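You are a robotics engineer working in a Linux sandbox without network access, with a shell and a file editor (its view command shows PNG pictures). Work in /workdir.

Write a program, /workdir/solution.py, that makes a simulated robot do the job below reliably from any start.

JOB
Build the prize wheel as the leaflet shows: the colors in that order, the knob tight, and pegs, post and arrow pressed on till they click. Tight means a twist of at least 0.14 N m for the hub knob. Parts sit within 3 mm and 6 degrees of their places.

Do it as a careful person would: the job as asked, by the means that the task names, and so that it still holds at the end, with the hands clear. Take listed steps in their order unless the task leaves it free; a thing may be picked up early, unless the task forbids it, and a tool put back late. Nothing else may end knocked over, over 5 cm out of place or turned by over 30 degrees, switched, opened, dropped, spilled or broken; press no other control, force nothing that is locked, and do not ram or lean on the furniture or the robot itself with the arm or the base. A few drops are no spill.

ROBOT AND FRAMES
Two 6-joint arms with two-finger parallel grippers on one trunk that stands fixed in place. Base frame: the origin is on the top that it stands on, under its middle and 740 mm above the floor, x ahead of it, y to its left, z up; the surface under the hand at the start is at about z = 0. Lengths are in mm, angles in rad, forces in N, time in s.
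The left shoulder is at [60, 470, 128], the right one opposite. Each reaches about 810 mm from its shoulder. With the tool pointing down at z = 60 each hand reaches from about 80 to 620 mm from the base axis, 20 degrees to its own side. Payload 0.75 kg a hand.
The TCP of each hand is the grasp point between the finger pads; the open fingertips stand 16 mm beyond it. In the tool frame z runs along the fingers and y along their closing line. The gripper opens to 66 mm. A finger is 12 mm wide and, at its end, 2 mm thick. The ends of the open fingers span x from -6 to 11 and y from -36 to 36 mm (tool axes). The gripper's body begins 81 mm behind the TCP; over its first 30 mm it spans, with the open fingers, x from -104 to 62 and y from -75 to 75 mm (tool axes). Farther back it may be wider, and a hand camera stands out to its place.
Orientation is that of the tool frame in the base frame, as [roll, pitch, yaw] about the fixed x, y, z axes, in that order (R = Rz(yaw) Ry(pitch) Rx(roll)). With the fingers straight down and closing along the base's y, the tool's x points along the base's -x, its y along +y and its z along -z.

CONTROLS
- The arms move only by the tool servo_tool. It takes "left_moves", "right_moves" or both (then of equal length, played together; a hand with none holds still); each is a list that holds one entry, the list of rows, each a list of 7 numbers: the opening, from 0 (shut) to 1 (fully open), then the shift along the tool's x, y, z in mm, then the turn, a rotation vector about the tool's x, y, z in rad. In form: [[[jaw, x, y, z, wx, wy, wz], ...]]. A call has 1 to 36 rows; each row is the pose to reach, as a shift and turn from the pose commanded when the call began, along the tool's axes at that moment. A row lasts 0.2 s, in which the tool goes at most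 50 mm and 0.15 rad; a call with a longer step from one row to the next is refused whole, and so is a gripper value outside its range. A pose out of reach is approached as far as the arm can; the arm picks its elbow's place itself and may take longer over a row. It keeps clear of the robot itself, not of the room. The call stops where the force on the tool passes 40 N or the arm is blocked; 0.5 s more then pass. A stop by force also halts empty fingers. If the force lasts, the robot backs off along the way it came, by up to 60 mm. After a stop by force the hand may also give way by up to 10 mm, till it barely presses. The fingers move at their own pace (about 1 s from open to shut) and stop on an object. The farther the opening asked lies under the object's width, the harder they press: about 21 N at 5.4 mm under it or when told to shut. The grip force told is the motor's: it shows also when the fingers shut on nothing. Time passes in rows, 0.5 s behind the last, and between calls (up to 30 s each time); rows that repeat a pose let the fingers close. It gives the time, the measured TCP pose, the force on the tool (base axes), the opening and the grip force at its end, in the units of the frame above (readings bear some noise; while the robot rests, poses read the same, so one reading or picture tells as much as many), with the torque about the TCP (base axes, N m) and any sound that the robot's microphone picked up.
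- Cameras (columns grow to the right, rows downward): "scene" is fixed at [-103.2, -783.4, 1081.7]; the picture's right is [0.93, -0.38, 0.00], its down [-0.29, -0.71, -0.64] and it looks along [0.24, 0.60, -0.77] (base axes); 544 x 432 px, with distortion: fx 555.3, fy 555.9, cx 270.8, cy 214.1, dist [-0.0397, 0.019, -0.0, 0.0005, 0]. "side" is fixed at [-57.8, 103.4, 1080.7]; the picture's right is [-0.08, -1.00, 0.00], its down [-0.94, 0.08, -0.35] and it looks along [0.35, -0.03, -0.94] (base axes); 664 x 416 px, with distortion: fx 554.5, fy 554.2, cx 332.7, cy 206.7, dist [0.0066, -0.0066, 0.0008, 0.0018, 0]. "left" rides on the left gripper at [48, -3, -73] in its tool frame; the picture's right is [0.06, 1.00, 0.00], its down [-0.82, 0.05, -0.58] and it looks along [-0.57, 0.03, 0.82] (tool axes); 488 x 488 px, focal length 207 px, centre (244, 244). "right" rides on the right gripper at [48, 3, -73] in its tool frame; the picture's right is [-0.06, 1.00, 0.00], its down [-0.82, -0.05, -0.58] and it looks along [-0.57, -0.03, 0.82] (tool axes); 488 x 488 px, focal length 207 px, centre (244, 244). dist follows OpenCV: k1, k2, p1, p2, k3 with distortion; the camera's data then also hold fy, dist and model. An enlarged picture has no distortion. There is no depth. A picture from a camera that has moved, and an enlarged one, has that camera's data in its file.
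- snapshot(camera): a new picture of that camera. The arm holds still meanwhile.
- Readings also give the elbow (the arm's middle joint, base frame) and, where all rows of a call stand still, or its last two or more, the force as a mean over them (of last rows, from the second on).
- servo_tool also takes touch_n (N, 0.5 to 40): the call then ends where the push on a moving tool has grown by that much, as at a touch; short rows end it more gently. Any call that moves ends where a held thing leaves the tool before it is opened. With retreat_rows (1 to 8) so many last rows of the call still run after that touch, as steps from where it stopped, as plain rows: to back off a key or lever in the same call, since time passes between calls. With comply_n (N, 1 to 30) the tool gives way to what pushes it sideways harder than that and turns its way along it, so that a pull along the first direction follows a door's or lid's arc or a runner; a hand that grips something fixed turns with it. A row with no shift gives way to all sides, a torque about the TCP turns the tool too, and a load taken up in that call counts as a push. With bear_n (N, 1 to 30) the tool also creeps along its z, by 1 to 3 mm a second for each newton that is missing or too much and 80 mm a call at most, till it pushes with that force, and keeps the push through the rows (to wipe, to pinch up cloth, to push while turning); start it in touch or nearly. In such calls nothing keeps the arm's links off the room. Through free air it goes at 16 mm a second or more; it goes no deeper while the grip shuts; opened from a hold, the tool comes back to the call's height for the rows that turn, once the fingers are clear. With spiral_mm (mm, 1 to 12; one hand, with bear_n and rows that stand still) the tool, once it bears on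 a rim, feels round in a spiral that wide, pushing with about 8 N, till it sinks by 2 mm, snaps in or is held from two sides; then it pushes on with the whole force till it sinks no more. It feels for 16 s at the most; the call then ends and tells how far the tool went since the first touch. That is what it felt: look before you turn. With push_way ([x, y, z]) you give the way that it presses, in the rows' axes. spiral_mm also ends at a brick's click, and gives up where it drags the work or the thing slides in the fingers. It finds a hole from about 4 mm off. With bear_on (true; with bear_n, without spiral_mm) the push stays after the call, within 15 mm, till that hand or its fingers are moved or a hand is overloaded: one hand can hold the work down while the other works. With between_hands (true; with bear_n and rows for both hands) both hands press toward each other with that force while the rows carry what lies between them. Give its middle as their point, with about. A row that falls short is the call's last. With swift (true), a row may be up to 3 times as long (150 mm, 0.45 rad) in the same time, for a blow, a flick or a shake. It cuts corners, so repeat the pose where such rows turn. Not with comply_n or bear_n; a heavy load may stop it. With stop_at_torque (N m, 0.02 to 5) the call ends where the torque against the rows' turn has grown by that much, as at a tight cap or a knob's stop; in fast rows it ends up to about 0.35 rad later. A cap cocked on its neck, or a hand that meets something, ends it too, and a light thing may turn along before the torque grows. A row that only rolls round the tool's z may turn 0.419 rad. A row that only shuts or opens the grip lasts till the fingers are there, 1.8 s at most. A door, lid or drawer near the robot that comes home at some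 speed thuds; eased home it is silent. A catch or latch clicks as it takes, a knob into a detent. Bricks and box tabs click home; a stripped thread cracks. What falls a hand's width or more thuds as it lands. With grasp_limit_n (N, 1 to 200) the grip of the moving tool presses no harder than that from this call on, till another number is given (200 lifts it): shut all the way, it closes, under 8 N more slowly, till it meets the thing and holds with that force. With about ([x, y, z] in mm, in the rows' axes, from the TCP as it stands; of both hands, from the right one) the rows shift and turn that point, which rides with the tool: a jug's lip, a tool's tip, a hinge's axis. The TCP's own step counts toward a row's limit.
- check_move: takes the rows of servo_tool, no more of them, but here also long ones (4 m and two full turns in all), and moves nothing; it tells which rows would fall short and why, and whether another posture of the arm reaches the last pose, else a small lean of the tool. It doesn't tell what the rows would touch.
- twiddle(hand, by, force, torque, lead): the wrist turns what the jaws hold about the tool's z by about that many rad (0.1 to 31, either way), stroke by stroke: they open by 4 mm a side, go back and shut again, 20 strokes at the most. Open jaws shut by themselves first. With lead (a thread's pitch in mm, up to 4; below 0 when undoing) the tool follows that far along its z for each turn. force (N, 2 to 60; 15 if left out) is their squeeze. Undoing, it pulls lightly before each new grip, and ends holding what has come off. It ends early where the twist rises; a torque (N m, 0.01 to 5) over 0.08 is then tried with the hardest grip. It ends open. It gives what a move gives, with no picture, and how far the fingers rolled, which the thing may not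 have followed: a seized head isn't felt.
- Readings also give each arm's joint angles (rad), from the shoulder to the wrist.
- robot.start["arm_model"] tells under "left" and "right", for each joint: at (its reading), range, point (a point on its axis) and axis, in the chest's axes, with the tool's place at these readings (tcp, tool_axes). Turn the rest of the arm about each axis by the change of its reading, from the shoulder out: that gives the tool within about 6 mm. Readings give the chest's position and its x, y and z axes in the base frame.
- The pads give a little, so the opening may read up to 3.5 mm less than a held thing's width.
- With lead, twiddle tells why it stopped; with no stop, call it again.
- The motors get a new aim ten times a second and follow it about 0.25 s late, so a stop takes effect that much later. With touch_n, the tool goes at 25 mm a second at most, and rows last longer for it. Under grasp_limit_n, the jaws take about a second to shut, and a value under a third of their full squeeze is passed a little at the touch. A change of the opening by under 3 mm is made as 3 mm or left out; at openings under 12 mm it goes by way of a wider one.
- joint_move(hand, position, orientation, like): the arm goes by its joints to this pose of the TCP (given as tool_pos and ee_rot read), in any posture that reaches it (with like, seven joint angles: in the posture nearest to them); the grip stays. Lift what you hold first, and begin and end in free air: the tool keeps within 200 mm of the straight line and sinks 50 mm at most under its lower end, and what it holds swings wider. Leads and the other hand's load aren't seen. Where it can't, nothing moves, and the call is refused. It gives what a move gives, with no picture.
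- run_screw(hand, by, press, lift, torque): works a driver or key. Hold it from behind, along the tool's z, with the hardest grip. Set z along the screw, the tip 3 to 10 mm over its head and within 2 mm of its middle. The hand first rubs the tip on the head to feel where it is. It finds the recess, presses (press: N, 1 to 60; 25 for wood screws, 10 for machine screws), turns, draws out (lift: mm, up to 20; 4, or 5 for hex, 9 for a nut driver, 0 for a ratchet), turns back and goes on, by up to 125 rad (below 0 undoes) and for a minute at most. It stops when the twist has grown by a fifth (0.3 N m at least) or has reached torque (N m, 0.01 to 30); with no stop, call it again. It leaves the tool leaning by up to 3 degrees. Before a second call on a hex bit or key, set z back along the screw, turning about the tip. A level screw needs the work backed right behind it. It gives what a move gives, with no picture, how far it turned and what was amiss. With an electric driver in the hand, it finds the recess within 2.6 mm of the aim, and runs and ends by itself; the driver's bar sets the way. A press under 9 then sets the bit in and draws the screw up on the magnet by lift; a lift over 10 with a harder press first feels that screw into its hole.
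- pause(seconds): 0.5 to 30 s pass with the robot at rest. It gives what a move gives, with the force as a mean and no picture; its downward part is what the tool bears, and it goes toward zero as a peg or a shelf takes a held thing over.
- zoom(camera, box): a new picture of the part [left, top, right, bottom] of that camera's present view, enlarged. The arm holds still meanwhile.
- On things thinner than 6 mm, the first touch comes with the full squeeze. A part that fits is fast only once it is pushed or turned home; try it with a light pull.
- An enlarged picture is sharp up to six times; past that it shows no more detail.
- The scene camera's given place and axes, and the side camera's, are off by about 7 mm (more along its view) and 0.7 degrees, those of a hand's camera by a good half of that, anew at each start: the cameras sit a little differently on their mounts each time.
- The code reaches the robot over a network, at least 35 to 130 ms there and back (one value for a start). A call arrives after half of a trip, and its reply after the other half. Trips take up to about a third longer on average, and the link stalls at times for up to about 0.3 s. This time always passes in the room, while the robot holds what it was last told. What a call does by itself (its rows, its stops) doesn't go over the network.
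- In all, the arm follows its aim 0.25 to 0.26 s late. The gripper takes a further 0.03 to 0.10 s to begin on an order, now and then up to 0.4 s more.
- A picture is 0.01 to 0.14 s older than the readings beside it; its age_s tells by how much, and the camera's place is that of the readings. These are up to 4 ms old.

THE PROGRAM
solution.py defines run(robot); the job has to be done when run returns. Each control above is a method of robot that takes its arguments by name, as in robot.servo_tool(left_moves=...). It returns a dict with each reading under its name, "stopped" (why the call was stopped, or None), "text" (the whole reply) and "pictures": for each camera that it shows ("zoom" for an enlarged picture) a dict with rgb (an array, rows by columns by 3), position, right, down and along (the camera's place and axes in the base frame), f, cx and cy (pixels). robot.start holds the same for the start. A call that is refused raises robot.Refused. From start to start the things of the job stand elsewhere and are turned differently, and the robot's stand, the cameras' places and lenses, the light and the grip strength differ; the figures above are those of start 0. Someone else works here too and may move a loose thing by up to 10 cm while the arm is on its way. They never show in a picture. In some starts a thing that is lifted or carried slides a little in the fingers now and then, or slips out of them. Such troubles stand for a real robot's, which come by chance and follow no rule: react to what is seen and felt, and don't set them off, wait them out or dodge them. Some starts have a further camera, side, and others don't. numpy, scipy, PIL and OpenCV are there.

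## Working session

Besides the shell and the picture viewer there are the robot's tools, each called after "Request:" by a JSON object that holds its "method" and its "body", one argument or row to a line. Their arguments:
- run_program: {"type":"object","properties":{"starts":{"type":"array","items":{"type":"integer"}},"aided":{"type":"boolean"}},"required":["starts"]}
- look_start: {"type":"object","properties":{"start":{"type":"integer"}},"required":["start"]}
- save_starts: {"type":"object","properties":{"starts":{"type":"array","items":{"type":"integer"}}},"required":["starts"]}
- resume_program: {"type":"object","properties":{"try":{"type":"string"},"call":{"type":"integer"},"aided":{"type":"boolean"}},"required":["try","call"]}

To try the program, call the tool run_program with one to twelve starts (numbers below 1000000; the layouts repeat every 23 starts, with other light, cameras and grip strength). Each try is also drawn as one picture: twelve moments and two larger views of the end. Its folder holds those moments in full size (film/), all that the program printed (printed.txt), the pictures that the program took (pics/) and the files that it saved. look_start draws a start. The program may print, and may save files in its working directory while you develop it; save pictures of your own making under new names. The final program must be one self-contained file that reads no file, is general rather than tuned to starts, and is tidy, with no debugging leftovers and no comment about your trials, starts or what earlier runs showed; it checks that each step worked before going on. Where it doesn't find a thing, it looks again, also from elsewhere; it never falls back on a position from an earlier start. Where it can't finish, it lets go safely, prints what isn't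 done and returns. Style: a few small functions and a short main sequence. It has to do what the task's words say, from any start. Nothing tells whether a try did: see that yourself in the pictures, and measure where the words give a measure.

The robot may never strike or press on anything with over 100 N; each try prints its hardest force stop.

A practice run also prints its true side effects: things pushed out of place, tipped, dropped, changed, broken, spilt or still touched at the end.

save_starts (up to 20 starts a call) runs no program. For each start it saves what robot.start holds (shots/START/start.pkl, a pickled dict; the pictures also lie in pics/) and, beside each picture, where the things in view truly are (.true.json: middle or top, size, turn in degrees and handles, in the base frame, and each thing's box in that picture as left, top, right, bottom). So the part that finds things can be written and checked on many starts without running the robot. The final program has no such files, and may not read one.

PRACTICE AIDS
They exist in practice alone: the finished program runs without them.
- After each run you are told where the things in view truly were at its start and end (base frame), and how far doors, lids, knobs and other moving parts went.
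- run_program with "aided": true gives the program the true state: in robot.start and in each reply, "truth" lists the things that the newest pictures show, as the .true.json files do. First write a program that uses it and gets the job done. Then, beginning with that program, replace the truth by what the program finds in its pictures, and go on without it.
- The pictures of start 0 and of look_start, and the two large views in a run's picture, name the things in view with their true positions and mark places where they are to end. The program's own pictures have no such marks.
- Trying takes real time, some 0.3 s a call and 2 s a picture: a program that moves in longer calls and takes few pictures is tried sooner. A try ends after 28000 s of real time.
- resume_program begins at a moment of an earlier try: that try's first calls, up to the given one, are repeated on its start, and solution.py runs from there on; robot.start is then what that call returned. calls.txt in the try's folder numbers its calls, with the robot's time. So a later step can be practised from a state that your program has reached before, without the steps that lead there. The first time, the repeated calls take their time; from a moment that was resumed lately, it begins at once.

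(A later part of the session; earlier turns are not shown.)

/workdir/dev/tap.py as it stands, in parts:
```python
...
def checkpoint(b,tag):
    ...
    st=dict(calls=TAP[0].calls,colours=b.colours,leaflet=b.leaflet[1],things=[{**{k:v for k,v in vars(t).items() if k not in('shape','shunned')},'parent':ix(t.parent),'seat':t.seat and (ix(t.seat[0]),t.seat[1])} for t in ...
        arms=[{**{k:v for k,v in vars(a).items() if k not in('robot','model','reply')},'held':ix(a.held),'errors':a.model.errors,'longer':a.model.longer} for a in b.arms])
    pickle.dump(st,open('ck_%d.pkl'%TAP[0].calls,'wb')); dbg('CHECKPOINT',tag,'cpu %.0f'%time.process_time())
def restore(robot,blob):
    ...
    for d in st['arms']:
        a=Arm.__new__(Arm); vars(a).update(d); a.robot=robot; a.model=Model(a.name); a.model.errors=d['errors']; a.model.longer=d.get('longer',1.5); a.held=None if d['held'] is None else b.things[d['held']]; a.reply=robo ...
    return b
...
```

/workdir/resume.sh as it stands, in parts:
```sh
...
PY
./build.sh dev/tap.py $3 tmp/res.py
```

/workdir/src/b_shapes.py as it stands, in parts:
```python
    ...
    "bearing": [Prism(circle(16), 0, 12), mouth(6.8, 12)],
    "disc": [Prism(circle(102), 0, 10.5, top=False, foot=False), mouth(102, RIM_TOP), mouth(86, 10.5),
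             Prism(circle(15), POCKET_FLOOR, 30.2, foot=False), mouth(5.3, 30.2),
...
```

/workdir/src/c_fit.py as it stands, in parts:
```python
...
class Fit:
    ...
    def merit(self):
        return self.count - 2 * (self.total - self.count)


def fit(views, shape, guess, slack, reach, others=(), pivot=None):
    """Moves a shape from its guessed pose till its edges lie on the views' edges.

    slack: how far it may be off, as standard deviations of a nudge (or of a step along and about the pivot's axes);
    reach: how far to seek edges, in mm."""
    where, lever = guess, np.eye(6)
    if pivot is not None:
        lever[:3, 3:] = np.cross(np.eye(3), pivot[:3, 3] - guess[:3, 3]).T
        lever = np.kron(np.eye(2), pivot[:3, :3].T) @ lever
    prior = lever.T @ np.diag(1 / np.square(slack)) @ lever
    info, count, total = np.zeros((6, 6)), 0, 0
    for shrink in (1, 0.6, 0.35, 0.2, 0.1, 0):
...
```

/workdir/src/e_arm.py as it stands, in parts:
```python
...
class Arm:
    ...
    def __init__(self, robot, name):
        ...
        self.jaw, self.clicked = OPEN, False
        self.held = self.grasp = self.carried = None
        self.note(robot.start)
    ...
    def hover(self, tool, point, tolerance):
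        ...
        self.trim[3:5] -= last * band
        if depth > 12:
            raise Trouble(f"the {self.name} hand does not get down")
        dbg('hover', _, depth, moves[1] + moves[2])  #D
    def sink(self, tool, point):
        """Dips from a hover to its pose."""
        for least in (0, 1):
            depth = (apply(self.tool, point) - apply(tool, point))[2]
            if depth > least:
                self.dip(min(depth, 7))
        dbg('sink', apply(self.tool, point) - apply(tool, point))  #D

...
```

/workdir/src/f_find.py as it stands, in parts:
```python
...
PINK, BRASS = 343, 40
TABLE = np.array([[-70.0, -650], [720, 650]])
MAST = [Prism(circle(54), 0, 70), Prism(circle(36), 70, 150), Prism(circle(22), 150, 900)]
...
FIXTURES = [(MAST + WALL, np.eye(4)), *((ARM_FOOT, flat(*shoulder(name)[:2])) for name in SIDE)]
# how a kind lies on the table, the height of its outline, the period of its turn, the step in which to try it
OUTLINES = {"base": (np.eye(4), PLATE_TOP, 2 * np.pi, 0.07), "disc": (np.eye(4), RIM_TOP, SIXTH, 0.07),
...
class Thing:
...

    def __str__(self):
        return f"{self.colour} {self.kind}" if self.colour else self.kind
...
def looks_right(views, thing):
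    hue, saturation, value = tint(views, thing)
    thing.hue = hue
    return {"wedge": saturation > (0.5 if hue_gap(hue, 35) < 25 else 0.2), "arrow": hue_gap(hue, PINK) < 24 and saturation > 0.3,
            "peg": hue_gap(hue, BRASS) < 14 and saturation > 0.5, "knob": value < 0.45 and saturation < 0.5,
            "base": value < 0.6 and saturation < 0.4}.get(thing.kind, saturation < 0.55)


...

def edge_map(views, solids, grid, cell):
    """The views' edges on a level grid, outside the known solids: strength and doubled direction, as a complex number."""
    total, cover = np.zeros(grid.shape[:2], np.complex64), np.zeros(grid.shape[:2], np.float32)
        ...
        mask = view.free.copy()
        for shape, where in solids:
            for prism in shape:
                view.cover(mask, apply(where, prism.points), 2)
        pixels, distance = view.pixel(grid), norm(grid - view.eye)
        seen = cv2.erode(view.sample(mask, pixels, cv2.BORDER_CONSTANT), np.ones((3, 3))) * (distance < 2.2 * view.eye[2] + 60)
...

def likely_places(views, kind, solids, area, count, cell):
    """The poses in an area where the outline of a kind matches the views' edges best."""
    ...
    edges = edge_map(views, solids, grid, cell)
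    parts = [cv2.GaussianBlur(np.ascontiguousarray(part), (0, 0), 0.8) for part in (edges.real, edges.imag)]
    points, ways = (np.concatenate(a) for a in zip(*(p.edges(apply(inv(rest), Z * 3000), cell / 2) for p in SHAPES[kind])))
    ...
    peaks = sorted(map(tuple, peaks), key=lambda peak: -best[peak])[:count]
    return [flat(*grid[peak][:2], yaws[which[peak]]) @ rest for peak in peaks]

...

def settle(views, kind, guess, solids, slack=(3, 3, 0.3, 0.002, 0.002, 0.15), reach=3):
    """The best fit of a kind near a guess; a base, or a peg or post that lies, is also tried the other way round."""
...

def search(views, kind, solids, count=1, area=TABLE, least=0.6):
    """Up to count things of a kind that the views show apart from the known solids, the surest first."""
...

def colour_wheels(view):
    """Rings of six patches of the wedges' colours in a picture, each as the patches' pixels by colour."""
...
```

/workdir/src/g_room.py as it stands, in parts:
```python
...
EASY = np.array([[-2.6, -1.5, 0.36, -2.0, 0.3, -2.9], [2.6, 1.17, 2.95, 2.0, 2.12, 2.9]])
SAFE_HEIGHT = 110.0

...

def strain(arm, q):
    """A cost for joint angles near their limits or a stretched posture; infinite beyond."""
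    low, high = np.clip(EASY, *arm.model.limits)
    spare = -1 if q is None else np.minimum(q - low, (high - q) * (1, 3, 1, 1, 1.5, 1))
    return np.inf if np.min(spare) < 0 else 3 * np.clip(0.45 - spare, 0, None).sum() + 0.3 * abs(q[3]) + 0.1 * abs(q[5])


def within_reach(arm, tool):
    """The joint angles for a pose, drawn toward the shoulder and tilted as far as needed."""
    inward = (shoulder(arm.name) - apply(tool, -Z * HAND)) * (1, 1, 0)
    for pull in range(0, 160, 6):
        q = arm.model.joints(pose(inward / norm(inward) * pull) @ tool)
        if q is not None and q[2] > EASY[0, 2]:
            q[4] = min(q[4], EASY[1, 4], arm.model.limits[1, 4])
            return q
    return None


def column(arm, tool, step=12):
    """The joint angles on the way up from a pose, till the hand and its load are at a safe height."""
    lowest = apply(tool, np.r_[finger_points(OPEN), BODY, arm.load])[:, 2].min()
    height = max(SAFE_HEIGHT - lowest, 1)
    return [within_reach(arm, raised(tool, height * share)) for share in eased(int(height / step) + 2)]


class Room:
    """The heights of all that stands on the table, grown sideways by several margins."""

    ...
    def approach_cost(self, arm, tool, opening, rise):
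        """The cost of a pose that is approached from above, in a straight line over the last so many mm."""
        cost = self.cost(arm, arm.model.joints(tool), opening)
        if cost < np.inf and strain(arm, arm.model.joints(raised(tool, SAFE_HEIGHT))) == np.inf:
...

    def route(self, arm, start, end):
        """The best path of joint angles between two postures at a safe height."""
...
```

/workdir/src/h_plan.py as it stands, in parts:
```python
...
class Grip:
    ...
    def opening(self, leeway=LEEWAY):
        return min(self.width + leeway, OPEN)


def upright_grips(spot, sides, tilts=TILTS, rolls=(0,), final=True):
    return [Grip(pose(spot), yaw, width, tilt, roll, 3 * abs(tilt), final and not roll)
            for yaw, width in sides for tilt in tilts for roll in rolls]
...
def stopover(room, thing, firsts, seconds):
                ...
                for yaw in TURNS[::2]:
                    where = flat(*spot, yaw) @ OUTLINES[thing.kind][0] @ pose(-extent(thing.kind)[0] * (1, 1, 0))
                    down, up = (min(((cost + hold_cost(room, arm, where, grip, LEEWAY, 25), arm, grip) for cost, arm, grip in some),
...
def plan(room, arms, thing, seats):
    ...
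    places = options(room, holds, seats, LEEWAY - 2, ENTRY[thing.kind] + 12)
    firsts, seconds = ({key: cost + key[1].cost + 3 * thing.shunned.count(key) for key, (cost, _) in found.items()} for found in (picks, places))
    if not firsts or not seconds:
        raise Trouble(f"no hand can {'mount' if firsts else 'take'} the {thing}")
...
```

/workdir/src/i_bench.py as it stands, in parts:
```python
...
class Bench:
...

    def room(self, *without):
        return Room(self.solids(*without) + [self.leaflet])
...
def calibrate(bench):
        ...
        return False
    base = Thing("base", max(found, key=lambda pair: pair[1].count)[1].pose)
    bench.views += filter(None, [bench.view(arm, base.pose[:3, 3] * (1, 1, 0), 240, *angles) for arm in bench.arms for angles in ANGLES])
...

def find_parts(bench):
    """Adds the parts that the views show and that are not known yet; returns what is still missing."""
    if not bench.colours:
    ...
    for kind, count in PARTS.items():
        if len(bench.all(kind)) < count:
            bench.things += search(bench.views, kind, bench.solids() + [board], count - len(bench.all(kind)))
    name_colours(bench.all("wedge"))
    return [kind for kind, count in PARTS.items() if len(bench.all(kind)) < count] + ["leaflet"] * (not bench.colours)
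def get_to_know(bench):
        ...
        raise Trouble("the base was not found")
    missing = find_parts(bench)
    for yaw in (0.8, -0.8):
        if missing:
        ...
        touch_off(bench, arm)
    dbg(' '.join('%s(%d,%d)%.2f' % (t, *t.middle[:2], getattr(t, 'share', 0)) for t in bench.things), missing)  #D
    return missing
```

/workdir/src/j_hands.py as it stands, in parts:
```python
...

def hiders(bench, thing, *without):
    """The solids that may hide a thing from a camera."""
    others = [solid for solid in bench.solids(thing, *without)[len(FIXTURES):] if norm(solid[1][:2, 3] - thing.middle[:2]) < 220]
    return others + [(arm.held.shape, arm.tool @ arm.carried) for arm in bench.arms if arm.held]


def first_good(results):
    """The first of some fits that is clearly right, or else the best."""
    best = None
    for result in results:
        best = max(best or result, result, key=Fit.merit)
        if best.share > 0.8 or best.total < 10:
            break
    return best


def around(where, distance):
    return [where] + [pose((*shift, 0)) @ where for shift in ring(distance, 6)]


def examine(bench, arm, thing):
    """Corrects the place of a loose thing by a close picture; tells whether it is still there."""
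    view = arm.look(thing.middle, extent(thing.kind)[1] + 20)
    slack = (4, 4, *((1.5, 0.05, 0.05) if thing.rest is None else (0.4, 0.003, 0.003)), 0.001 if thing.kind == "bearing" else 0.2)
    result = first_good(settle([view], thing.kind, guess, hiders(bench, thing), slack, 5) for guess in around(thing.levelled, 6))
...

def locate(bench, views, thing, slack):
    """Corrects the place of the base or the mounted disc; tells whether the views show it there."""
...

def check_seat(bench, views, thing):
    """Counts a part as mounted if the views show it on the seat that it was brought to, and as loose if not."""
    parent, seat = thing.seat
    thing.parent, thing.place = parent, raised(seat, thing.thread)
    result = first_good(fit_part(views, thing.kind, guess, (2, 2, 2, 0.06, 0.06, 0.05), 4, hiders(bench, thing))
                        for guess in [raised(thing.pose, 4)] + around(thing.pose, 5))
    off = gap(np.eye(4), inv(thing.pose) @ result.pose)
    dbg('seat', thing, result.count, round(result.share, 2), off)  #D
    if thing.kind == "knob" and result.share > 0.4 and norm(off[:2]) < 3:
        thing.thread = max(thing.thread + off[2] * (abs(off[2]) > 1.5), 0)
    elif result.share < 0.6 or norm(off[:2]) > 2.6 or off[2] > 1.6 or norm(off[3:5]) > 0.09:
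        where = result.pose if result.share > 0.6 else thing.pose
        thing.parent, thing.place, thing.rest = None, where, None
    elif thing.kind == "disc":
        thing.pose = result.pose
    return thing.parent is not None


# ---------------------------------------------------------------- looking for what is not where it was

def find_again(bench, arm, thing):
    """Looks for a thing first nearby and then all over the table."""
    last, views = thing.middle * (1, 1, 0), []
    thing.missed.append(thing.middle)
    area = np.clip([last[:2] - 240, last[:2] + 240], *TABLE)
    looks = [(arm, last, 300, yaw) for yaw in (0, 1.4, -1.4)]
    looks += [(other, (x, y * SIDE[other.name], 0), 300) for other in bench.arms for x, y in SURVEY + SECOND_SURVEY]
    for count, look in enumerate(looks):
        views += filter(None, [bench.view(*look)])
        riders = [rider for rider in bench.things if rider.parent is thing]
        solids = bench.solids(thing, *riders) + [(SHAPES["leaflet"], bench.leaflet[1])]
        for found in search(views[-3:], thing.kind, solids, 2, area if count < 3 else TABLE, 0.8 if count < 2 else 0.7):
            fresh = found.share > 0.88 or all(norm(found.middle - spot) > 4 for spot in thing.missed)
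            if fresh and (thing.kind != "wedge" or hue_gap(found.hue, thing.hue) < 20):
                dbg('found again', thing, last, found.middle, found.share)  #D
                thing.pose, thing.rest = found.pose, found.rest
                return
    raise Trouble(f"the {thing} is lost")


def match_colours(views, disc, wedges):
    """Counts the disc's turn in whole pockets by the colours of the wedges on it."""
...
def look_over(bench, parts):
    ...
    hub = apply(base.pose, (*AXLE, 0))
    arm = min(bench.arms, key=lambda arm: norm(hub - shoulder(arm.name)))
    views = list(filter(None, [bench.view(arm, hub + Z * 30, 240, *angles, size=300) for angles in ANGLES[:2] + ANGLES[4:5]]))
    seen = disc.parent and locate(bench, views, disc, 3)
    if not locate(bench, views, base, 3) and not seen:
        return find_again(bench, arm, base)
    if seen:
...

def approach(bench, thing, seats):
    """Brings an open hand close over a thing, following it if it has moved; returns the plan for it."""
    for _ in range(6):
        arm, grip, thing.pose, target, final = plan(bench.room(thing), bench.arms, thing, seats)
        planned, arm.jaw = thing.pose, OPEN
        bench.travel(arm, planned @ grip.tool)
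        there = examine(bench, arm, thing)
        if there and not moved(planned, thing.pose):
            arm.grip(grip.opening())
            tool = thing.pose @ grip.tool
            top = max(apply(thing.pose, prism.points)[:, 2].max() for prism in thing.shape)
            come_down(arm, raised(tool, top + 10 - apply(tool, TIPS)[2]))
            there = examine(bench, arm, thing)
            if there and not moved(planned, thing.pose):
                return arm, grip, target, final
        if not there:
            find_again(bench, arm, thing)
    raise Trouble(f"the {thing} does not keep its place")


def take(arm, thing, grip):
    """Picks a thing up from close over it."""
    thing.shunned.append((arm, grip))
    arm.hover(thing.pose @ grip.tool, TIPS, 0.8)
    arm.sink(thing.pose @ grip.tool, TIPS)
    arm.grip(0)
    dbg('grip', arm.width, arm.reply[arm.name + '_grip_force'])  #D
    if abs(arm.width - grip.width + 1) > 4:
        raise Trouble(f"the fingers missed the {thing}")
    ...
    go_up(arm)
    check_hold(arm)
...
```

```bash
cd /workdir; cat > tmp/e1.py <<'E'
from sub import *
# shapes
sub('src/b_shapes.py','Prism(circle(102), 0, 10.5, top=False, foot=False)','Prism(circle(102), 0.4, 10.5, top=False)')
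# fit
sub('src/c_fit.py','''def fit(views, shape, guess, slack, reach, others=(), pivot=None):
    """Moves a shape from its guessed pose till its edges lie on the views' edges.

    slack: how far it may be off, as standard deviations of a nudge (or of a step along and about the pivot's axes);
    reach: how far to seek edges, in mm."""
    where, lever = guess, np.eye(6)
    if pivot is not None:
        lever[:3, 3:] = np.cross(np.eye(3), pivot[:3, 3] - guess[:3, 3]).T
        lever = np.kron(np.eye(2), pivot[:3, :3].T) @ lever
    prior = lever.T @ np.diag(1 / np.square(slack)) @ lever
''','''def belief(guess, slack, pivot):
    """The information on a guessed pose that may be off by slack: standard deviations of a nudge, or of a step in a pivot's frame."""
    lever = np.eye(6)
    if pivot is not None:
        lever[:3, 3:] = np.cross(np.eye(3), pivot[:3, 3] - guess[:3, 3]).T
        lever = np.kron(np.eye(2), pivot[:3, :3].T) @ lever
    return lever.T @ np.diag(1 / np.square(slack)) @ lever


def fit(views, shape, guess, slack, reach, others=(), pivot=None):
    """Moves a shape from its guessed pose till its edges lie on the views' edges, which are sought within reach (mm)."""
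    where, prior = guess, belief(guess, slack, pivot)
''')
sub('src/c_fit.py','''        return self.count - 2 * (self.total - self.count)
''','''        return self.count - 2 * (self.total - self.count)

    def tempered(self, expected, prior):
        """The pose weighed against an expected one, as errors don't average out along an edge; None if the two clash."""
        info, step = self.info * 2 / max(self.count, 1), gap(expected, self.pose)
        kept = np.linalg.solve(info + prior, info @ step)
        return nudge(expected, kept) if kept @ prior @ step < 20 else None
''')
# arm
sub('src/e_arm.py','self.held = self.grasp = self.carried = None','self.held = self.hold = self.grasp = self.carried = None')
sub('src/e_arm.py','''        if depth > 12:
            raise Trouble(f"the {self.name} hand does not get down")''','''        if depth > 12 or norm(moves[1] + moves[2]) > 3:
            raise Trouble(f"the {self.name} hand does not get to its place")''')
sub('src/e_arm.py','''        for least in (0, 1):
            depth = (apply(self.tool, point) - apply(tool, point))[2]
            if depth > least:
                self.dip(min(depth, 7))
''','''        for least in (0, 1, 2):
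            depth = (apply(self.tool, point) - apply(tool, point))[2]
            if depth > least or depth < -2:
                self.dip(min(depth, 7) if depth > 0 else depth + 0.7)
''')
# room
cut('src/g_room.py','def strain(','class Room','''def strain(arm, q):
    """A cost for joint angles near their limits, or so stretched that friction reads as a large force; infinite beyond."""
    low, high = np.clip(EASY, *arm.model.limits)
    spare = -1 if q is None else np.minimum(q - low, (high - q) * (1, 3, 1, 1, 1.5, 1))
    if np.min(spare) < 0:
        return np.inf
    return 3 * np.clip(0.45 - spare, 0, None).sum() + 6 * max(0.85 - q[2], 0) + 0.3 * abs(q[3]) + 0.1 * abs(q[5])


def within_reach(arm, tool, bend):
    """The joint angles for a pose that is drawn toward the shoulder till the elbow bends so far, and tilted as needed."""
    wrist = apply(inv(arm.model.foot()) @ tool, -Z * (HAND + arm.model.longer)) - shoulder(arm.name)
    span = (norm(UPPER) + FORE) * np.cos((bend + arm.model.errors[2] - np.arctan2(UPPER[0], UPPER[2])) / 2)
    pull = max(1 - np.sqrt(max(span ** 2 - wrist[2] ** 2, 0)) / norm(wrist[:2]), 0)
    q = arm.model.joints(pose(-wrist * (pull, pull, 0)) @ tool)
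    return None if q is None else np.minimum(q, [np.inf] * 4 + [min(EASY[1, 4], arm.model.limits[1, 4]), np.inf])


def column(arm, tool, step=12):
    """The joint angles on the way up from a pose, straight at first, till the hand and its load are at a safe height."""
    lowest = apply(tool, np.r_[finger_points(OPEN), BODY, arm.load])[:, 2].min()
    height, clear = max(SAFE_HEIGHT - lowest, 1), arm.model.joints(raised(tool, 15))
    bend = np.clip(0 if clear is None else clear[2], EASY[0, 2] + 0.02, BENT)
    return [within_reach(arm, raised(tool, height * share), bend) for share in eased(int(height / step) + 2)]


''')
sub('src/g_room.py','SAFE_HEIGHT = 110.0','SAFE_HEIGHT, BENT = 110.0, 0.75')
cut('src/g_room.py','''        cost = self.cost(arm, arm.model.joints(tool), opening)''','''    def route''','''        q = arm.model.joints(tool)
        cost = self.cost(arm, q, opening)
        if cost < np.inf:
            cost += max(strain(arm, arm.model.joints(raised(tool, rise))) - strain(arm, q), 0)
        if cost < np.inf and strain(arm, arm.model.joints(raised(tool, SAFE_HEIGHT))) > 2.5:
            cost += 0.2 * max(self.cost(arm, q, opening) for q in column(arm, tool, step=30))
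        return cost

''')
# plan
sub('src/h_plan.py','''    firsts, seconds = ({key: cost + key[1].cost + 3 * thing.shunned.count(key) for key, (cost, _) in found.items()} for found in (picks, places))
''','''    own = {(arm, grip): grip.cost + 2 * sum(arm is other and grip.is_like(failed) for other, failed in thing.shunned)
           for arm, grip in {*picks, *places}}
    firsts, seconds = ({key: cost + own[key] for key, (cost, _) in found.items()} for found in (picks, places))
''')
sub('src/h_plan.py','''        return min(self.width + leeway, OPEN)
''','''        return min(self.width + leeway, OPEN)

    def is_like(self, other):
        return self.width == other.width and norm(self.tool[:3, 2] - other.tool[:3, 2]) < 0.15
''')
sub('src/h_plan.py','OUTLINES[thing.kind][0] @ pose(-extent','usual_rest(thing.kind) @ pose(-extent')
# find
cut('src/f_find.py','# how a kind lies','    def __str__','''# how a kind lies on the table, the usual way first: its pose, the height of its outline, the period of its turn, a step of that
RESTS = {"base": [(np.eye(4), PLATE_TOP, 2 * np.pi, 0.07)], "disc": [(np.eye(4), RIM_TOP, SIXTH, 0.07)],
         "wedge": [(np.eye(4), 14, 2 * np.pi, 0.15)], "arrow": [(np.eye(4), 9, 2 * np.pi, 0.15)],
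         "knob": [(np.eye(4), 20, 1, 1)], "bearing": [(np.eye(4), 12, 1, 1)],
         "peg": [(LYING, 6.5, np.pi, 0.27), (np.eye(4), 20, 1, 1)],
         "post": [(np.eye(4), 54.5, np.pi, 0.27), (pose((0, 31, 6.9), X * np.pi / 2), 13.8, np.pi, 0.15),
                  (pose((-31, 0, 9.65), Y * np.pi / 2), 19.3, np.pi, 0.15)]}


def usual_rest(kind):
    return RESTS[kind][0][0]


class Thing:
    """A part. Once it is mounted on a parent, its place counts in that parent's frame."""

    def __init__(self, kind, where, rest=None):
        self.kind, self.shape, self.place, self.rest = kind, SHAPES[kind], where, rest
        self.parent = self.colour = self.hue = self.seat = None
        self.share, self.thread, self.tight, self.tries, self.troubles, self.shunned = 1.0, 0.0, False, 0, 0, []

''')
sub('src/f_find.py','TABLE = np.array([[-70.0, -650], [720, 650]])','TABLE = np.array([[-40.0, -600], [680, 600]])')
sub('src/f_find.py','''    hue, saturation, value = tint(views, thing)
    thing.hue = hue
    return {"wedge": saturation > (0.5 if hue_gap(hue, 35) < 25 else 0.2), "arrow": hue_gap(hue, PINK) < 24 and saturation > 0.3,
''','''    hue, saturation, value = tint(views, thing)
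    if not thing.colour:
        thing.hue = hue
    return {"wedge": hue_gap(hue, thing.hue) < 20 and saturation > (0.5 if hue_gap(hue, 35) < 25 else 0.2),
            "arrow": hue_gap(hue, PINK) < 24 and saturation > 0.3,
''')
sub('src/f_find.py','''def edge_map(views, solids, grid, cell):
    """The views' edges on a level grid, outside the known solids: strength and doubled direction, as a complex number."""''','''def edge_map(views, pieces, grid, cell):
    """The views' edges on a level grid, outside some convex pieces: strength and doubled direction, as a complex number."""''')
sub('src/f_find.py','''        for shape, where in solids:
            for prism in shape:
                view.cover(mask, apply(where, prism.points), 2)
''','''        for points in pieces:
            view.cover(mask, points, 2)
''')
cut('src/f_find.py','def likely_places','    parts = [cv2','''def likely_places(views, kind, solids, area, count, cell, way=0, level=0):
    """The poses in an area where the outline of a kind, lying one of its ways at a level, matches the views' edges best."""
    rest, height, period, step = RESTS[kind][way]
    grid = np.stack([*np.meshgrid(*(np.arange(a, b, cell) for a, b in area.T), indexing="ij")], -1)
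    grid = np.insert(grid, 2, height + level, -1).astype(np.float32)
    pieces = [apply(where, prism.points) for shape, where in solids for prism in shape]
    edges = edge_map(views, [points for points in pieces if points[:, 2].max() > level + 6], grid, cell)
''')
sub('src/f_find.py','return [flat(*grid[peak][:2], yaws[which[peak]]) @ rest for peak in peaks]','return [flat(*grid[peak][:2], yaws[which[peak]], level) @ rest for peak in peaks]')
cut('src/f_find.py','def search(','def colour_wheels','''def search(views, kind, solids, count, area=TABLE, least=0.6, way=0, level=0):
    """Up to count things of a kind that the views show apart from the known solids, the surest first."""
    found = []
    for guess in likely_places(views, kind, solids, area, count + 14, 3.0 if kind in ("base", "disc") else 1.5, way, level):
        thing = Thing(kind, guess, None if level else RESTS[kind][way][0])
        close = near(views, thing.middle)
        if close and looks_right(close, thing):
            result = settle(close, kind, guess, solids, (3, 3, 3, 0.1, 0.1, 0.15) if level else (3, 3, 0.3, 0.002, 0.002, 0.15), 3)
            thing.pose, thing.share = result.pose, result.share
            if result.share > least and result.count >= 12:
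                found.append(thing)
    kept = []
    for thing in sorted(found, key=lambda thing: -thing.share):
        if all(norm(thing.middle - other.middle) > 12 for other in kept):
            kept.append(thing)
    return kept[:count]


''')
sub('src/f_find.py','def settle(views, kind, guess, solids, slack=(3, 3, 0.3, 0.002, 0.002, 0.15), reach=3):','def settle(views, kind, guess, solids, slack, reach):')
# bench
sub('src/i_bench.py','''key=lambda pair: pair[1].count)[1].pose)''','''key=lambda pair: pair[1].count)[1].pose, usual_rest("base"))''')
sub('src/i_bench.py','''        if len(bench.all(kind)) < count:
            bench.things += search(bench.views, kind, bench.solids() + [board], count - len(bench.all(kind)))
''','''        for way in range(len(RESTS[kind]) if all_ways else 1):
            if len(bench.all(kind)) < count:
                for thing in search(bench.views, kind, bench.solids() + [board], count + 4, way=way):
                    sure = thing.share > 0.86 and len(near(bench.views, thing.middle)) > 1
                    if len(bench.all(kind)) < count and (sure or verify(bench, thing)):
                        bench.things.append(thing)
''')
sub('src/i_bench.py','def find_parts(bench):','def find_parts(bench, all_ways=False):')
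sub('src/i_bench.py','''            missing = find_parts(bench)
    for arm''','''            missing = find_parts(bench, yaw < 0)
    for arm''')
sub('src/i_bench.py',"getattr(t, 'share', 0)","t.share")
sub('src/i_bench.py','''    def room(self, *without):''','''    def nearest(self, point):
        """The arms, the nearer to a point first."""
        return sorted(self.arms, key=lambda arm: norm(point - shoulder(arm.name)))

    def room(self, *without):''')
# hands
cut('src/j_hands.py','def hiders','def around','''def hiders(bench, thing, *without):
    """The solids that may hide a thing from a camera."""
    return [solid for solid in bench.solids(thing, *without)[len(FIXTURES):] if norm(solid[1][:2, 3] - thing.middle[:2]) < 220]


def look_past(arm, centre, size):
    """A picture in which the held thing is masked."""
    view = arm.look(centre, size)
    for prism in arm.held.shape:
        view.cover(view.free, apply(arm.tool @ arm.carried, prism.points), 4)
    return view


def first_good(results, enough=0.8):
    """The first of some fits that is clearly right, or else the best."""
    best = None
    for result in results:
        best = max(best or result, result, key=Fit.merit)
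        if best.share > enough or best.total < 10:
            break
    return best


''')
cut('src/j_hands.py','def examine','def locate','''def examine(bench, view, thing):
    """Corrects the place of a loose thing by a close view; tells whether it is there."""
    slack = (4, 4, *((2.5, 0.1, 0.1) if thing.rest is None else (0.4, 0.003, 0.003)), 0.001 if thing.kind == "bearing" else 0.2)
    result = first_good(settle([view], thing.kind, guess, hiders(bench, thing), slack, 5) for guess in around(thing.levelled, 6))
    dbg('examine', thing, result.count, round(result.share, 2), gap(thing.pose, result.pose))  #D
    there = result.share > 0.68 and result.count > 20
    if there:
        thing.pose = result.pose
    return there


def verify(bench, thing):
    """Looks at a loose thing from close above; tells whether it is there."""
    views = (bench.view(arm, thing.middle, 215, size=extent(thing.kind)[1] + 40) for arm in bench.nearest(thing.middle))
    view = next(filter(None, views), None)
    return view is not None and examine(bench, view, thing) and looks_right([view], thing)


def check_hold(arm):
    """Measures how the held thing sits between the fingers; tells whether it was seen there."""
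    thing, tips, expected = arm.held, arm.tool @ pose(TIPS), arm.tool @ arm.grasp
    view = arm.look(apply(expected, extent(thing.kind)[0]), extent(thing.kind)[1] + 18)
    slides = [(np.eye(4), 2.2)] + [(pose((x, 0, z), Y * turn), 4) for turn in (0, 0.2, -0.2, 0.45, -0.45, 0.8, -0.8)
                                   for x, z in [(0, 0), *ring(6, 4)]]
    result = first_good((fit_part([view], thing.kind, tips @ slide @ inv(tips) @ expected, (2.5, 0.8, 2.5, 0.01, 0.12, 0.04), reach, pivot=tips)
                         for slide, reach in slides), 0.87)
    steady = result.tempered(expected, belief(expected, (0.7, 1, 0.7, 0.015, 0.015, 0.05), tips))
    carried = arm.model.mount @ inv(view.camera) @ (result.pose if steady is None else steady)
    dbg('hold', thing, result.count, round(result.share, 2), gap(arm.grasp, carried), arm.width, 'SLID' * (steady is None))  #D
    if result.share < 0.65:
        return False
    arm.carried = carried
    if steady is None:
        slide = pose(-TIPS) @ carried @ inv(arm.grasp) @ pose(TIPS)
        arm.grasp = pose(TIPS + slide[:3, 3] * (1, 0, 1), turn_of(slide) * Y) @ pose(-TIPS) @ arm.grasp
    return True


''')
cut('src/j_hands.py','def check_seat','def match_colours','''def check_seat(bench, views, thing):
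    """Counts a part as mounted if the views show it on the seat that it was brought to, and as loose if not."""
    (parent, seat), before = thing.seat, thing.pose
    thing.parent, thing.place = parent, raised(seat, thing.thread)
    result = first_good(fit_part(views, thing.kind, guess, (2, 2, 1.5, 0.05, 0.05, 0.05), 4, hiders(bench, thing))
                        for guess in around(thing.pose, 5) + [raised(thing.pose, 5)])
    off = gap(np.eye(4), inv(thing.pose) @ result.pose) - np.eye(6)[0] * (thing.kind == "wedge")
    there = result.share > (0.4 if thing.kind == "knob" else 0.7) and looks_right(views, thing)
    dbg('seat', thing, result.count, round(result.share, 2), off, there)  #D
    if there and thing.kind == "knob" and norm(off[:2]) < 3:
        thing.thread = max(thing.thread + off[2] * (abs(off[2]) > 1.5), 0)
    elif not there or norm(off[:2]) > 2.6 or off[2] > (2.5 if len(views) > 1 else 4.5) or norm(off[3:5]) > 0.11:
        thing.parent, thing.place, thing.rest = None, result.pose if there else before, None if there else thing.rest
    elif thing.kind == "disc":
        thing.pose = result.pose
    return thing.parent is not None


# ---------------------------------------------------------------- looking for what is not where it was

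LEVELS = PLATE_TOP, DISC_HEIGHT + 9, DISC_HEIGHT + 21


def candidates(bench, views, thing, spot):
    """What may be a thing around a spot, lying in any of its ways on the table or on the wheel."""
    riders, wheel = [rider for rider in bench.things if rider.parent is thing], bench.all("base")[0].middle[:2]
    solids = bench.solids(thing, *riders) + [(SHAPES["leaflet"], bench.leaflet[1])]
    places = [(spot, 240, 0)] + [(wheel, 160, level) for level in LEVELS if norm(spot - wheel) < 130 and thing.kind != "base"]
    for (centre, radius, level), way in itertools.product(places, range(len(RESTS[thing.kind]))):
        for found in search(views, thing.kind, solids, 3, np.clip([centre - radius, centre + radius], *TABLE), 0.7, way, level):
            if thing.kind != "wedge" or hue_gap(found.hue, thing.hue) < 20:
                yield found


def find_again(bench, thing):
    """Looks for a thing first nearby, then on the wheel and all over the table, and makes sure of it from close by."""
    last, wheel = (np.clip(other.middle[:2], *TABLE) for other in (thing, bench.all("base")[0]))
    looks = [(bench.nearest(np.r_[spot, 0])[0], spot, yaw) for spot in (last, wheel) for yaw in (0, 1.4, -1.4)]
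    looks += [(arm, np.array([x, y * SIDE[arm.name]]), 0) for spots in (SURVEY, SECOND_SURVEY) for arm in bench.arms for x, y in spots]
    before, views, tried = (thing.pose, thing.rest), [], []
    for arm, spot, yaw in looks:
        views += filter(None, [bench.view(arm, (*spot, 0), 300, yaw)])
        for found in sorted(candidates(bench, views[-3:], thing, spot), key=lambda found: -found.share):
            if sum(norm(found.middle - other) < 6 for other in tried) < 1 + (found.share > 0.85):
                tried.append(found.middle)
                thing.pose, thing.rest = found.pose, found.rest
                dbg('found again?', thing, last, found.middle, found.share)  #D
                if verify(bench, thing):
                    return
                thing.pose, thing.rest = before
    raise Trouble(f"the {thing} is lost")


''')
sub('src/j_hands.py','''    arm = min(bench.arms, key=lambda arm: norm(hub - shoulder(arm.name)))
''','''    arm = bench.nearest(hub)[0]
''')
sub('src/j_hands.py','return find_again(bench, arm, base)','return find_again(bench, base)')
cut('src/j_hands.py','def approach','def let_go','''def approach(bench, thing, seats):
    """Brings an open hand close over a thing, following it if it has moved; returns the plan for it."""
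    for _ in range(6):
        arm, grip, thing.pose, target, final = plan(bench.room(thing), bench.arms, thing, seats)
        planned, size, arm.jaw = thing.pose, extent(thing.kind)[1] + 20, OPEN
        bench.travel(arm, planned @ grip.tool)
        there = examine(bench, arm.look(thing.middle, size), thing)
        if there and not moved(planned, thing.pose):
            arm.grip(grip.opening())
            tool = thing.pose @ grip.tool
            top = max(apply(thing.pose, prism.points)[:, 2].max() for prism in thing.shape)
            come_down(arm, raised(tool, top + 10 - apply(tool, TIPS)[2]))
            there = examine(bench, arm.look(thing.middle, size), thing)
            if there and not moved(planned, thing.pose):
                return arm, grip, target, final
        if not there:
            thing.shunned.append((arm, grip))
            find_again(bench, thing)
    raise Trouble(f"the {thing} does not keep its place")


def take(arm, thing, grip):
    """Picks a thing up from close over it."""
    arm.hover(thing.pose @ grip.tool, TIPS, 0.8)
    arm.sink(thing.pose @ grip.tool, TIPS)
    arm.grip(0)
    dbg('grip', arm.width, arm.reply[arm.name + '_grip_force'])  #D
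    if abs(arm.width - grip.width + 1) > 4:
        raise Trouble(f"the fingers missed the {thing}")
    carried = inv(arm.tool) @ thing.pose
    arm.carried = arm.grasp = pose(-Y * (carried @ grip.tool)[1, 3]) @ carried
    arm.held, arm.hold, arm.clicked, thing.seat = thing, grip, False, None
    go_up(arm)
    if not check_hold(arm):
        raise Trouble(f"the {thing} sits badly in the hand")


''')
cut('src/j_hands.py','def set_down',None,'''def lower_and_let_go(bench, arm, tool):
    """Comes down with the tool turned as in a pose till the held thing stands, and lets it go."""
    tool = raised(tool, -bench.room().spare(apply(tool, np.r_[finger_points(arm.width), arm.load]), 0))
    come_down(arm, raised(tool, 8))
    arm.glide(raised(tool, -1.5), 2.5)
    let_go(arm, 10)


def set_down(bench, arm, where):
    """Sets the held thing on the table, allowing for how it sits in the hand if the arm can."""
    thing, tool = arm.held, where @ arm.hold.tool
    bench.travel(arm, tool)
    if check_hold(arm) and bench.room().cost(arm, arm.model.joints(raised(where @ inv(arm.carried), 6)), arm.width) < np.inf:
        tool = where @ inv(arm.carried)
    lower_and_let_go(bench, arm, tool)
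    thing.pose, thing.rest, thing.seat = where, usual_rest(thing.kind), None


def put_aside(bench, arm):
    """Sets the held thing down on a free spot."""
    where = stopover(bench.room(), arm.held, {(arm, arm.hold): 0}, {(arm, arm.hold): 0})[3]
    if where is None:
        raise Trouble(f"there is no room for the {arm.held}")
    set_down(bench, arm, where)


def free_hands(bench):
    """Lifts the hands after a trouble, and puts aside what they still hold."""
    for arm in bench.arms:
        thing = arm.held
        arm.relax()
        if thing and arm.width > min(grip.width for grip in GRIPS[thing.kind]) - 5:
            go_up(arm)
            put_aside(bench, arm)
        else:
            let_go(arm, 4)
            if thing and bench.room(thing).spare(thing.pose[None, :3, 3], 7) > 12:
                thing.rest = usual_rest(thing.kind)
                thing.pose = thing.levelled
            elif thing:
                thing.rest = None
''')
# steps
cut('src/k_steps.py','def press_home','def slide_home','''def press_home(arm, seat):
    """Pushes the held thing down from a hover, harder step by step while it gives; tells whether it clicked home."""
    entry, heights = ENTRY[arm.held.kind], []
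    arm.dip(height_over(arm, seat) - entry + 4)
    for push in range(3, 31, 3):
        arm.bear(push)
        heights.append(height_over(arm, seat))
        dbg('  push', push, apply(inv(seat), (arm.tool @ arm.carried)[:3, 3]), arm.reply[arm.name + '_force'])  #D
        stuck = push >= 9 and heights[-1] > min(entry - 4, max(heights[0] - 1.2, 4))
        if arm.clicked or stuck or heights[-1] < -3.5:
            break
    arm.bear(0)
    return arm.clicked


''')
cut('src/k_steps.py','''    bench.travel(arm, tool(entry))''','def confirm','''    def make_sure_of_hold():
        if not check_hold(arm) or bench.room().spare(apply(tool(0), np.r_[finger_points(arm.width), BODY]), 0) < -4:
            raise Trouble(f"the {thing} sits badly in the hand")

    for _ in range(6):
        bench.travel(arm, tool(entry))
        make_sure_of_hold()
        views = [look_past(arm, parent.middle, 330)]
        if not locate(bench, views, parent, 3) and thing.kind != "disc":
            raise Trouble(f"the {parent} is not where it was")
        come_down(arm, tool(entry + 12))
        make_sure_of_hold()
        locate(bench, views + [look_past(arm, apply(parent.pose @ seat, Z * entry), 110)], parent, 1)
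        arm.hover(pose((*MISSES[thing.tries % len(MISSES)], 0)) @ tool(entry), arm.carried[:3, 3], 0.45)
        if (press_home if thing.kind in SNAP_FITS else slide_home)(arm, parent.pose @ seat):
            return
        thing.tries += 1
        dbg('RETRY', thing)  #D
    raise Trouble(f"the {thing} does not go in")


''')
sub('src/k_steps.py','[(0, 0), (0, 0), *ring(1.2, 4), (0, 0), *ring(2.0, 6, 0.5), *ring(3.2, 8)]','[(0, 0), (0, 0), *ring(1.1, 4), (0, 0), (0, 0), *ring(1.5, 4, 0.8), (0, 0), *ring(2.5, 5)]')
# main
cut('src/l_main.py','''    take(arm, thing, grip)''','''    seat = inv''','''    thing.shunned.append((arm, grip))
    take(arm, thing, grip)
    if not final:
        set_down(bench, arm, target)
        thing.shunned.pop()
        return
''')
sub('src/l_main.py','''            find_parts(bench)
''','''            find_parts(bench, True)
''')
sub('src/l_main.py','''            return look_over(bench, [thing] * (thing.kind not in SNAP_FITS))
''','''            look_over(bench, [thing] * (thing.kind not in SNAP_FITS))
            if not thing.parent and not verify(bench, thing):
                find_again(bench, thing)
            return
''')
sub('src/l_main.py','''            checkpoint(bench, str(thing))  #D
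''','''            if thing.kind == "wedge" and all(wedge.parent for wedge in bench.all("wedge")):
                look_over(bench, bench.all("wedge"))
            checkpoint(bench, str(thing))  #D
''')
sub('src/l_main.py','''                arm.play(column(arm, arm.model.tool(arm.goal))[:1])
                let_go(arm, 8)
''','''                lower_and_let_go(bench, arm, arm.tool)
''')
sub('dev/tap.py',"if k not in('robot','model','reply')},","if k not in('robot','model','reply','hold')},'hold':a.held and GRIPS[a.held.kind].index(a.hold),")
sub('dev/tap.py',"a.reply=robot.start;","a.hold=a.held and GRIPS[a.held.kind][d.get('hold') or 0]; a.reply=robot.start;")
E
python3 tmp/e1.py 2>&1 || PYTHONPATH=. python3 tmp/e1.py; ./build.sh dev/tap.py; ./d.sh 033_start1 915 940 | cut -c1-80
```

```text
 915 hold arrow 220 1.0 [-1.45 -0.02 1.23 0.03 -0.02 0.02] 15.4
 916 locate base 101 1.0 [-0.04 0.07 -0.08 0 -0 0] [-0.06 -0.04 -0.22]
 919 hover 2 5.04 [-0.15 -0.19 0.12]
 921 push 3 [-0.33 -0.58 7.97] [-3.9, 7.0, 2.8]
 922 push 6 [-0.36 -0.54 8] [1.1, -0.8, 9.7]
 923 push 9 [-0.36 -0.54 8] [-3.0, 4.2, 10.1]
 924 RETRY arrow
 926 hold arrow 226 1.0 [-0.21 -0.2 0.22 0.02 -0.01 0.01] 15.4
 927 locate base 103 0.99 [0.28 0.26 -0.06 0 -0 -0] [0.25 0.15 -0.2]
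 928 hover 0 4.07 [-0.22 -0.3 0.19]
 930 push 3 [0.7 0.22 6.86] [-12.7, 18.1, 1.5]
 931 push 6 [1.57 0.49 1.61] [-6.7, 9.0, 3.0]
 932 push 9 [1.44 0.59 1.13] [-1.7, 3.6, 10.9]
 933 push 12 [1.44 0.59 1.03] [-6.5, 8.6, 12.6]
 934 push 15 [1.44 0.59 0.83] [-0.7, 0.9, 17.4]
 935 push 18 [1.46 0.63 0.61] [-5.5, 8.1, 17.8]
 936 push 21 [1.54 0.65 0.62] [-4.4, 6.8, 18.2]
 937 push 24 [1.44 0.75 0.32] [1.2, -1.6, 25.1]
 938 push 27 [1.54 0.87 0.12] [-3.5, 3.4, 23.9]
 939 push 30 [1.57 0.85 -0.1] [1.0, -1.4, 29.4]
 940 TEXT servo_tool heard: snap
```

```bash
cd /workdir; cat > tmp/e2.py <<'E'
from sub import *
sub('src/j_hands.py','''        if not there:
            thing.shunned.append((arm, grip))
            find_again(bench, thing)
''','''        if not there:
            find_again(bench, thing)
            thing.shunned += [(arm, grip)] * (not moved(planned, thing.pose))
''')
sub('src/j_hands.py','''    return view is not None and examine(bench, view, thing) and looks_right([view], thing)
''','''    there = view is not None and examine(bench, view, thing) and looks_right([view], thing)
    return there and all(other is thing or norm(thing.middle - other.middle) > 8 for other in bench.things)
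''')
sub('src/k_steps.py','range(3, 31, 3)','range(3, 34, 3)')
E
PYTHONPATH=. python3 tmp/e2.py; cd lab; cat > p2.py <<'E'
"""p2.py RUN... : plans the whole job offline from the 'known' checkpoint"""
from lib import *
import lib,time
Arm.is_allowed=lambda s,t:True
out=[]
lib.dbg=lambda *a:None
def whole(b):
    res=[]
    for kind in ORDER:
        for t in b.all(kind):
            if t.parent: continue
            for tr in range(4):
                par,seats=seats_of(b,t); t0=time.process_time()
                try: arm,grip,p,w,fin=plan(b.room(t),b.arms,t,[par.pose@s for s in seats])
                except Trouble as e: res.append('!!%s %s'%(e,t.middle.round())); w=par.pose@seats[0]; break
                qs=[arm.model.joints(x@grip.tool) for x in (p,w)]; col=column(arm,raised(w,ENTRY[kind]+12)@grip.tool)
                res.append('%s%s%s q%.2f/%.2f/%.2f t%.0f'%(kind[:3],arm.name[0].upper(),'' if fin else '*',qs[0][2],qs[1][2],min(q[2] for q in col),time.process_time()-t0))
                t.pose=w
                if fin: break
            t.parent,t.place=par,(pocket(b,t) if kind=='wedge' else inv(par.pose)@w)
    return res
if __name__=='__main__':
  for run in sys.argv[1:]:
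    b=offline(run,ck(run)['calls']); print(run,' | '.join(whole(b)))
E
python3 p2.py 036_start7 036_start4 036_start6 030_start3; cat > h3.py <<'E'
from h2 import *
H=[(r,h) for r in ['036_start2','036_start4','036_start6','033_start1','032_start1','030_start1','030_start3'] for h in holds(r)]
S=collections.defaultdict(list)
for run,h in H:
    d0=h[0][1]; kind=d0['kind']; anchor=inv(d0['pivot'])@d0['guess']; seq=[]
    for v,d in h:
        tips=d['pivot']; e=tips@anchor
        slides = [(np.eye(4), 2.2)] + [(pose((x, 0, z), Y * turn), 4) for turn in (0, 0.2, -0.2, 0.45, -0.45, 0.8, -0.8) for x, z in [(0, 0), *ring(6, 4)]]
        r=first_good((fit_part([v],kind,tips@s@anchor,(2.5,.8,2.5,.01,.12,.04),reach,pivot=tips) for s,reach in slides),0.87)
        st=r.tempered(e,belief(e,(0.7,1,0.7,.015,.015,.05),tips)); g=gap(anchor,inv(tips)@(r.pose if st is None else st))
        seq.append([g[:3]@ray,g[:3]@acr,g[1],g[4]*100,r.share])
        if st is None or r.share<0.87: print('  ',run,kind,d['call'],st is None,np.round(seq[-1],2))
    S[kind].append(np.array(seq))
for k,L in S.items():
    A=np.concatenate(L); D=np.concatenate([s-s.mean(0) for s in L])
    print('  %-8s mean'%k,np.round(A.mean(0),2),'sd',np.round(A.std(0),2),'within',np.round(D.std(0),2))
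E
python3 h3.py
```

```text
036_start7 beaL q2.17/1.01/0.78 t1 | disL q2.09/1.23/1.09 t2 | knoL* q1.04/1.76/1.60 t5 | knoR q1.37/1.03/0.91 t1 | wedR q2.37/1.34/1.20 t0 | wedR q2.23/0.95/0.75 t0 | wedR* q1.07/1.04/0.78 t2 | wedL q1.71/1.11/0.95 t1 | wedR q1.52/1.57/1.44 t0 | wedR q2.39/1.02/0.85 t0 | wedR q2.55/1.32/1.19 t0 | pegL* q2.01/1.84/1.67 t6 | pegL q1.25/1.70/1.64 t1 | pegR* q2.50/2.38/2.24 t4 | pegR q1.97/1.80/1.74 t2 | pegL* q1.38/2.21/2.03 t2 | pegL q1.96/2.07/2.01 t1 | pegR q2.18/1.09/1.02 t1 | !!no hand can take the peg [458. -35.   7.] | pegR* q0.92/1.87/1.69 t2 | pegR q1.54/2.03/1.97 t1 | posR q1.00/2.03/1.92 t0 | arrR q1.70/1.63/1.56 t0
036_start4 beaL q2.32/1.43/1.27 t1 | disL q1.71/1.40/1.27 t1 | knoL q2.60/1.38/1.29 t0 | wedL q0.95/0.82/0.73 t0 | wedR q1.53/1.01/0.82 t0 | wedR q2.72/1.26/1.13 t0 | wedR q2.10/0.90/0.75 t0 | wedR* q2.01/1.83/1.67 t6 | wedL q0.98/1.54/1.41 t0 | wedR* q1.25/1.83/1.67 t4 | wedL q0.98/1.81/1.69 t0 | pegL q2.05/1.22/1.15 t1 | pegL* q2.25/2.06/1.88 t3 | pegL q1.55/1.90/1.84 t1 | pegR q1.59/1.49/1.39 t0 | pegL q2.03/2.12/2.03 t0 | pegR q1.93/1.18/1.11 t0 | pegL* q1.32/2.00/1.83 t2 | pegL q1.75/1.86/1.77 t0 | posL q2.41/0.96/0.77 t0 | arrL q1.71/0.89/0.77 t0
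036_start6 beaL q2.57/1.23/1.05 t0 | disL q1.85/1.50/1.37 t1 | knoL q2.20/1.48/1.39 t0 | wedL q0.82/1.15/1.00 t0 | wedR* q2.09/1.88/1.71 t1 | wedL q0.98/1.59/1.47 t0 | wedR* q2.35/1.88/1.71 t2 | wedL q0.98/1.89/1.77 t0 | wedR q2.36/1.12/0.97 t0 | wedR q0.83/0.74/0.63 t0 | wedR q1.49/0.86/0.75 t0 | pegR q1.68/0.93/0.83 t1 | pegL q1.13/1.86/1.76 t1 | pegL q1.58/1.49/1.43 t0 | pegL* q1.99/1.40/1.21 t4 | pegR q1.12/1.51/1.42 t1 | pegR q1.92/0.99/0.90 t0 | pegL* q2.07/2.22/2.04 t1 | pegL q1.66/1.15/1.07 t0 | posL q2.14/1.04/0.88 t0 | arrL q2.39/1.12/1.04 t0
030_start3 beaL q2.30/0.97/0.75 t1 | disL q2.01/1.28/1.14 t1 | knoL q1.64/0.85/0.72 t0 | wedR q1.99/0.91/0.75 t0 | wedR* q2.57/1.10/0.91 t3 | wedL q1.00/1.46/1.32 t0 | wedR q1.70/1.37/1.23 t0 | wedR q2.03/1.02/0.84 t0 | wedR* q2.07/0.94/0.75 t3 | wedL q1.72/1.12/0.96 t1 | wedR q2.38/1.06/0.89 t0 | pegR q2.20/0.94/0.85 t1 | pegR q1.80/2.04/1.98 t1 | pegR q2.13/1.99/1.94 t0 | pegL q0.87/1.50/1.41 t0 | pegR q2.22/1.35/1.28 t0 | pegL q1.19/1.20/1.09 t0 | posR q1.01/2.01/1.93 t3 | arrL* q2.26/1.28/1.08 t3 | arrR q1.33/1.47/1.39 t0
   036_start6 wedge 429 True [-7.11  2.96  1.24 -3.16  0.89]
  bearing  mean [-0.19  0.31  0.47 -0.12  0.99] sd [0.22 1.15 0.21 0.49 0.01] within [0.08 0.08 0.09 0.22 0.01]
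  disc     mean [-0.    0.05  0.08  0.09  0.95] sd [0.09 0.13 0.24 0.06 0.02] within [0.06 0.1  0.16 0.05 0.01]
  knob     mean [-0.03 -0.08 -0.1   0.04  1.  ] sd [0.13 0.32 0.24 0.06 0.  ] within [0.05 0.18 0.15 0.03 0.  ]
  wedge    mean [-0.05 -0.07  0.11 -0.11  0.97] sd [0.79 0.55 0.61 0.51 0.03] within [0.61 0.35 0.33 0.31 0.02]
  peg      mean [-0.08  0.11 -0.12 -0.09  1.  ] sd [0.14 0.75 0.62 0.23 0.02] within [0.1  0.33 0.41 0.16 0.01]
  post     mean [ 0.05  0.41 -0.28 -0.13  0.95] sd [0.16 0.33 0.14 0.22 0.04] within [0.16 0.32 0.13 0.16 0.04]
  arrow    mean [-0.21  0.07 -0.24 -0.27  0.95] sd [0.21 0.14 0.38 0.31 0.04] within [0.04 0.08 0.38 0.19 0.03]
```

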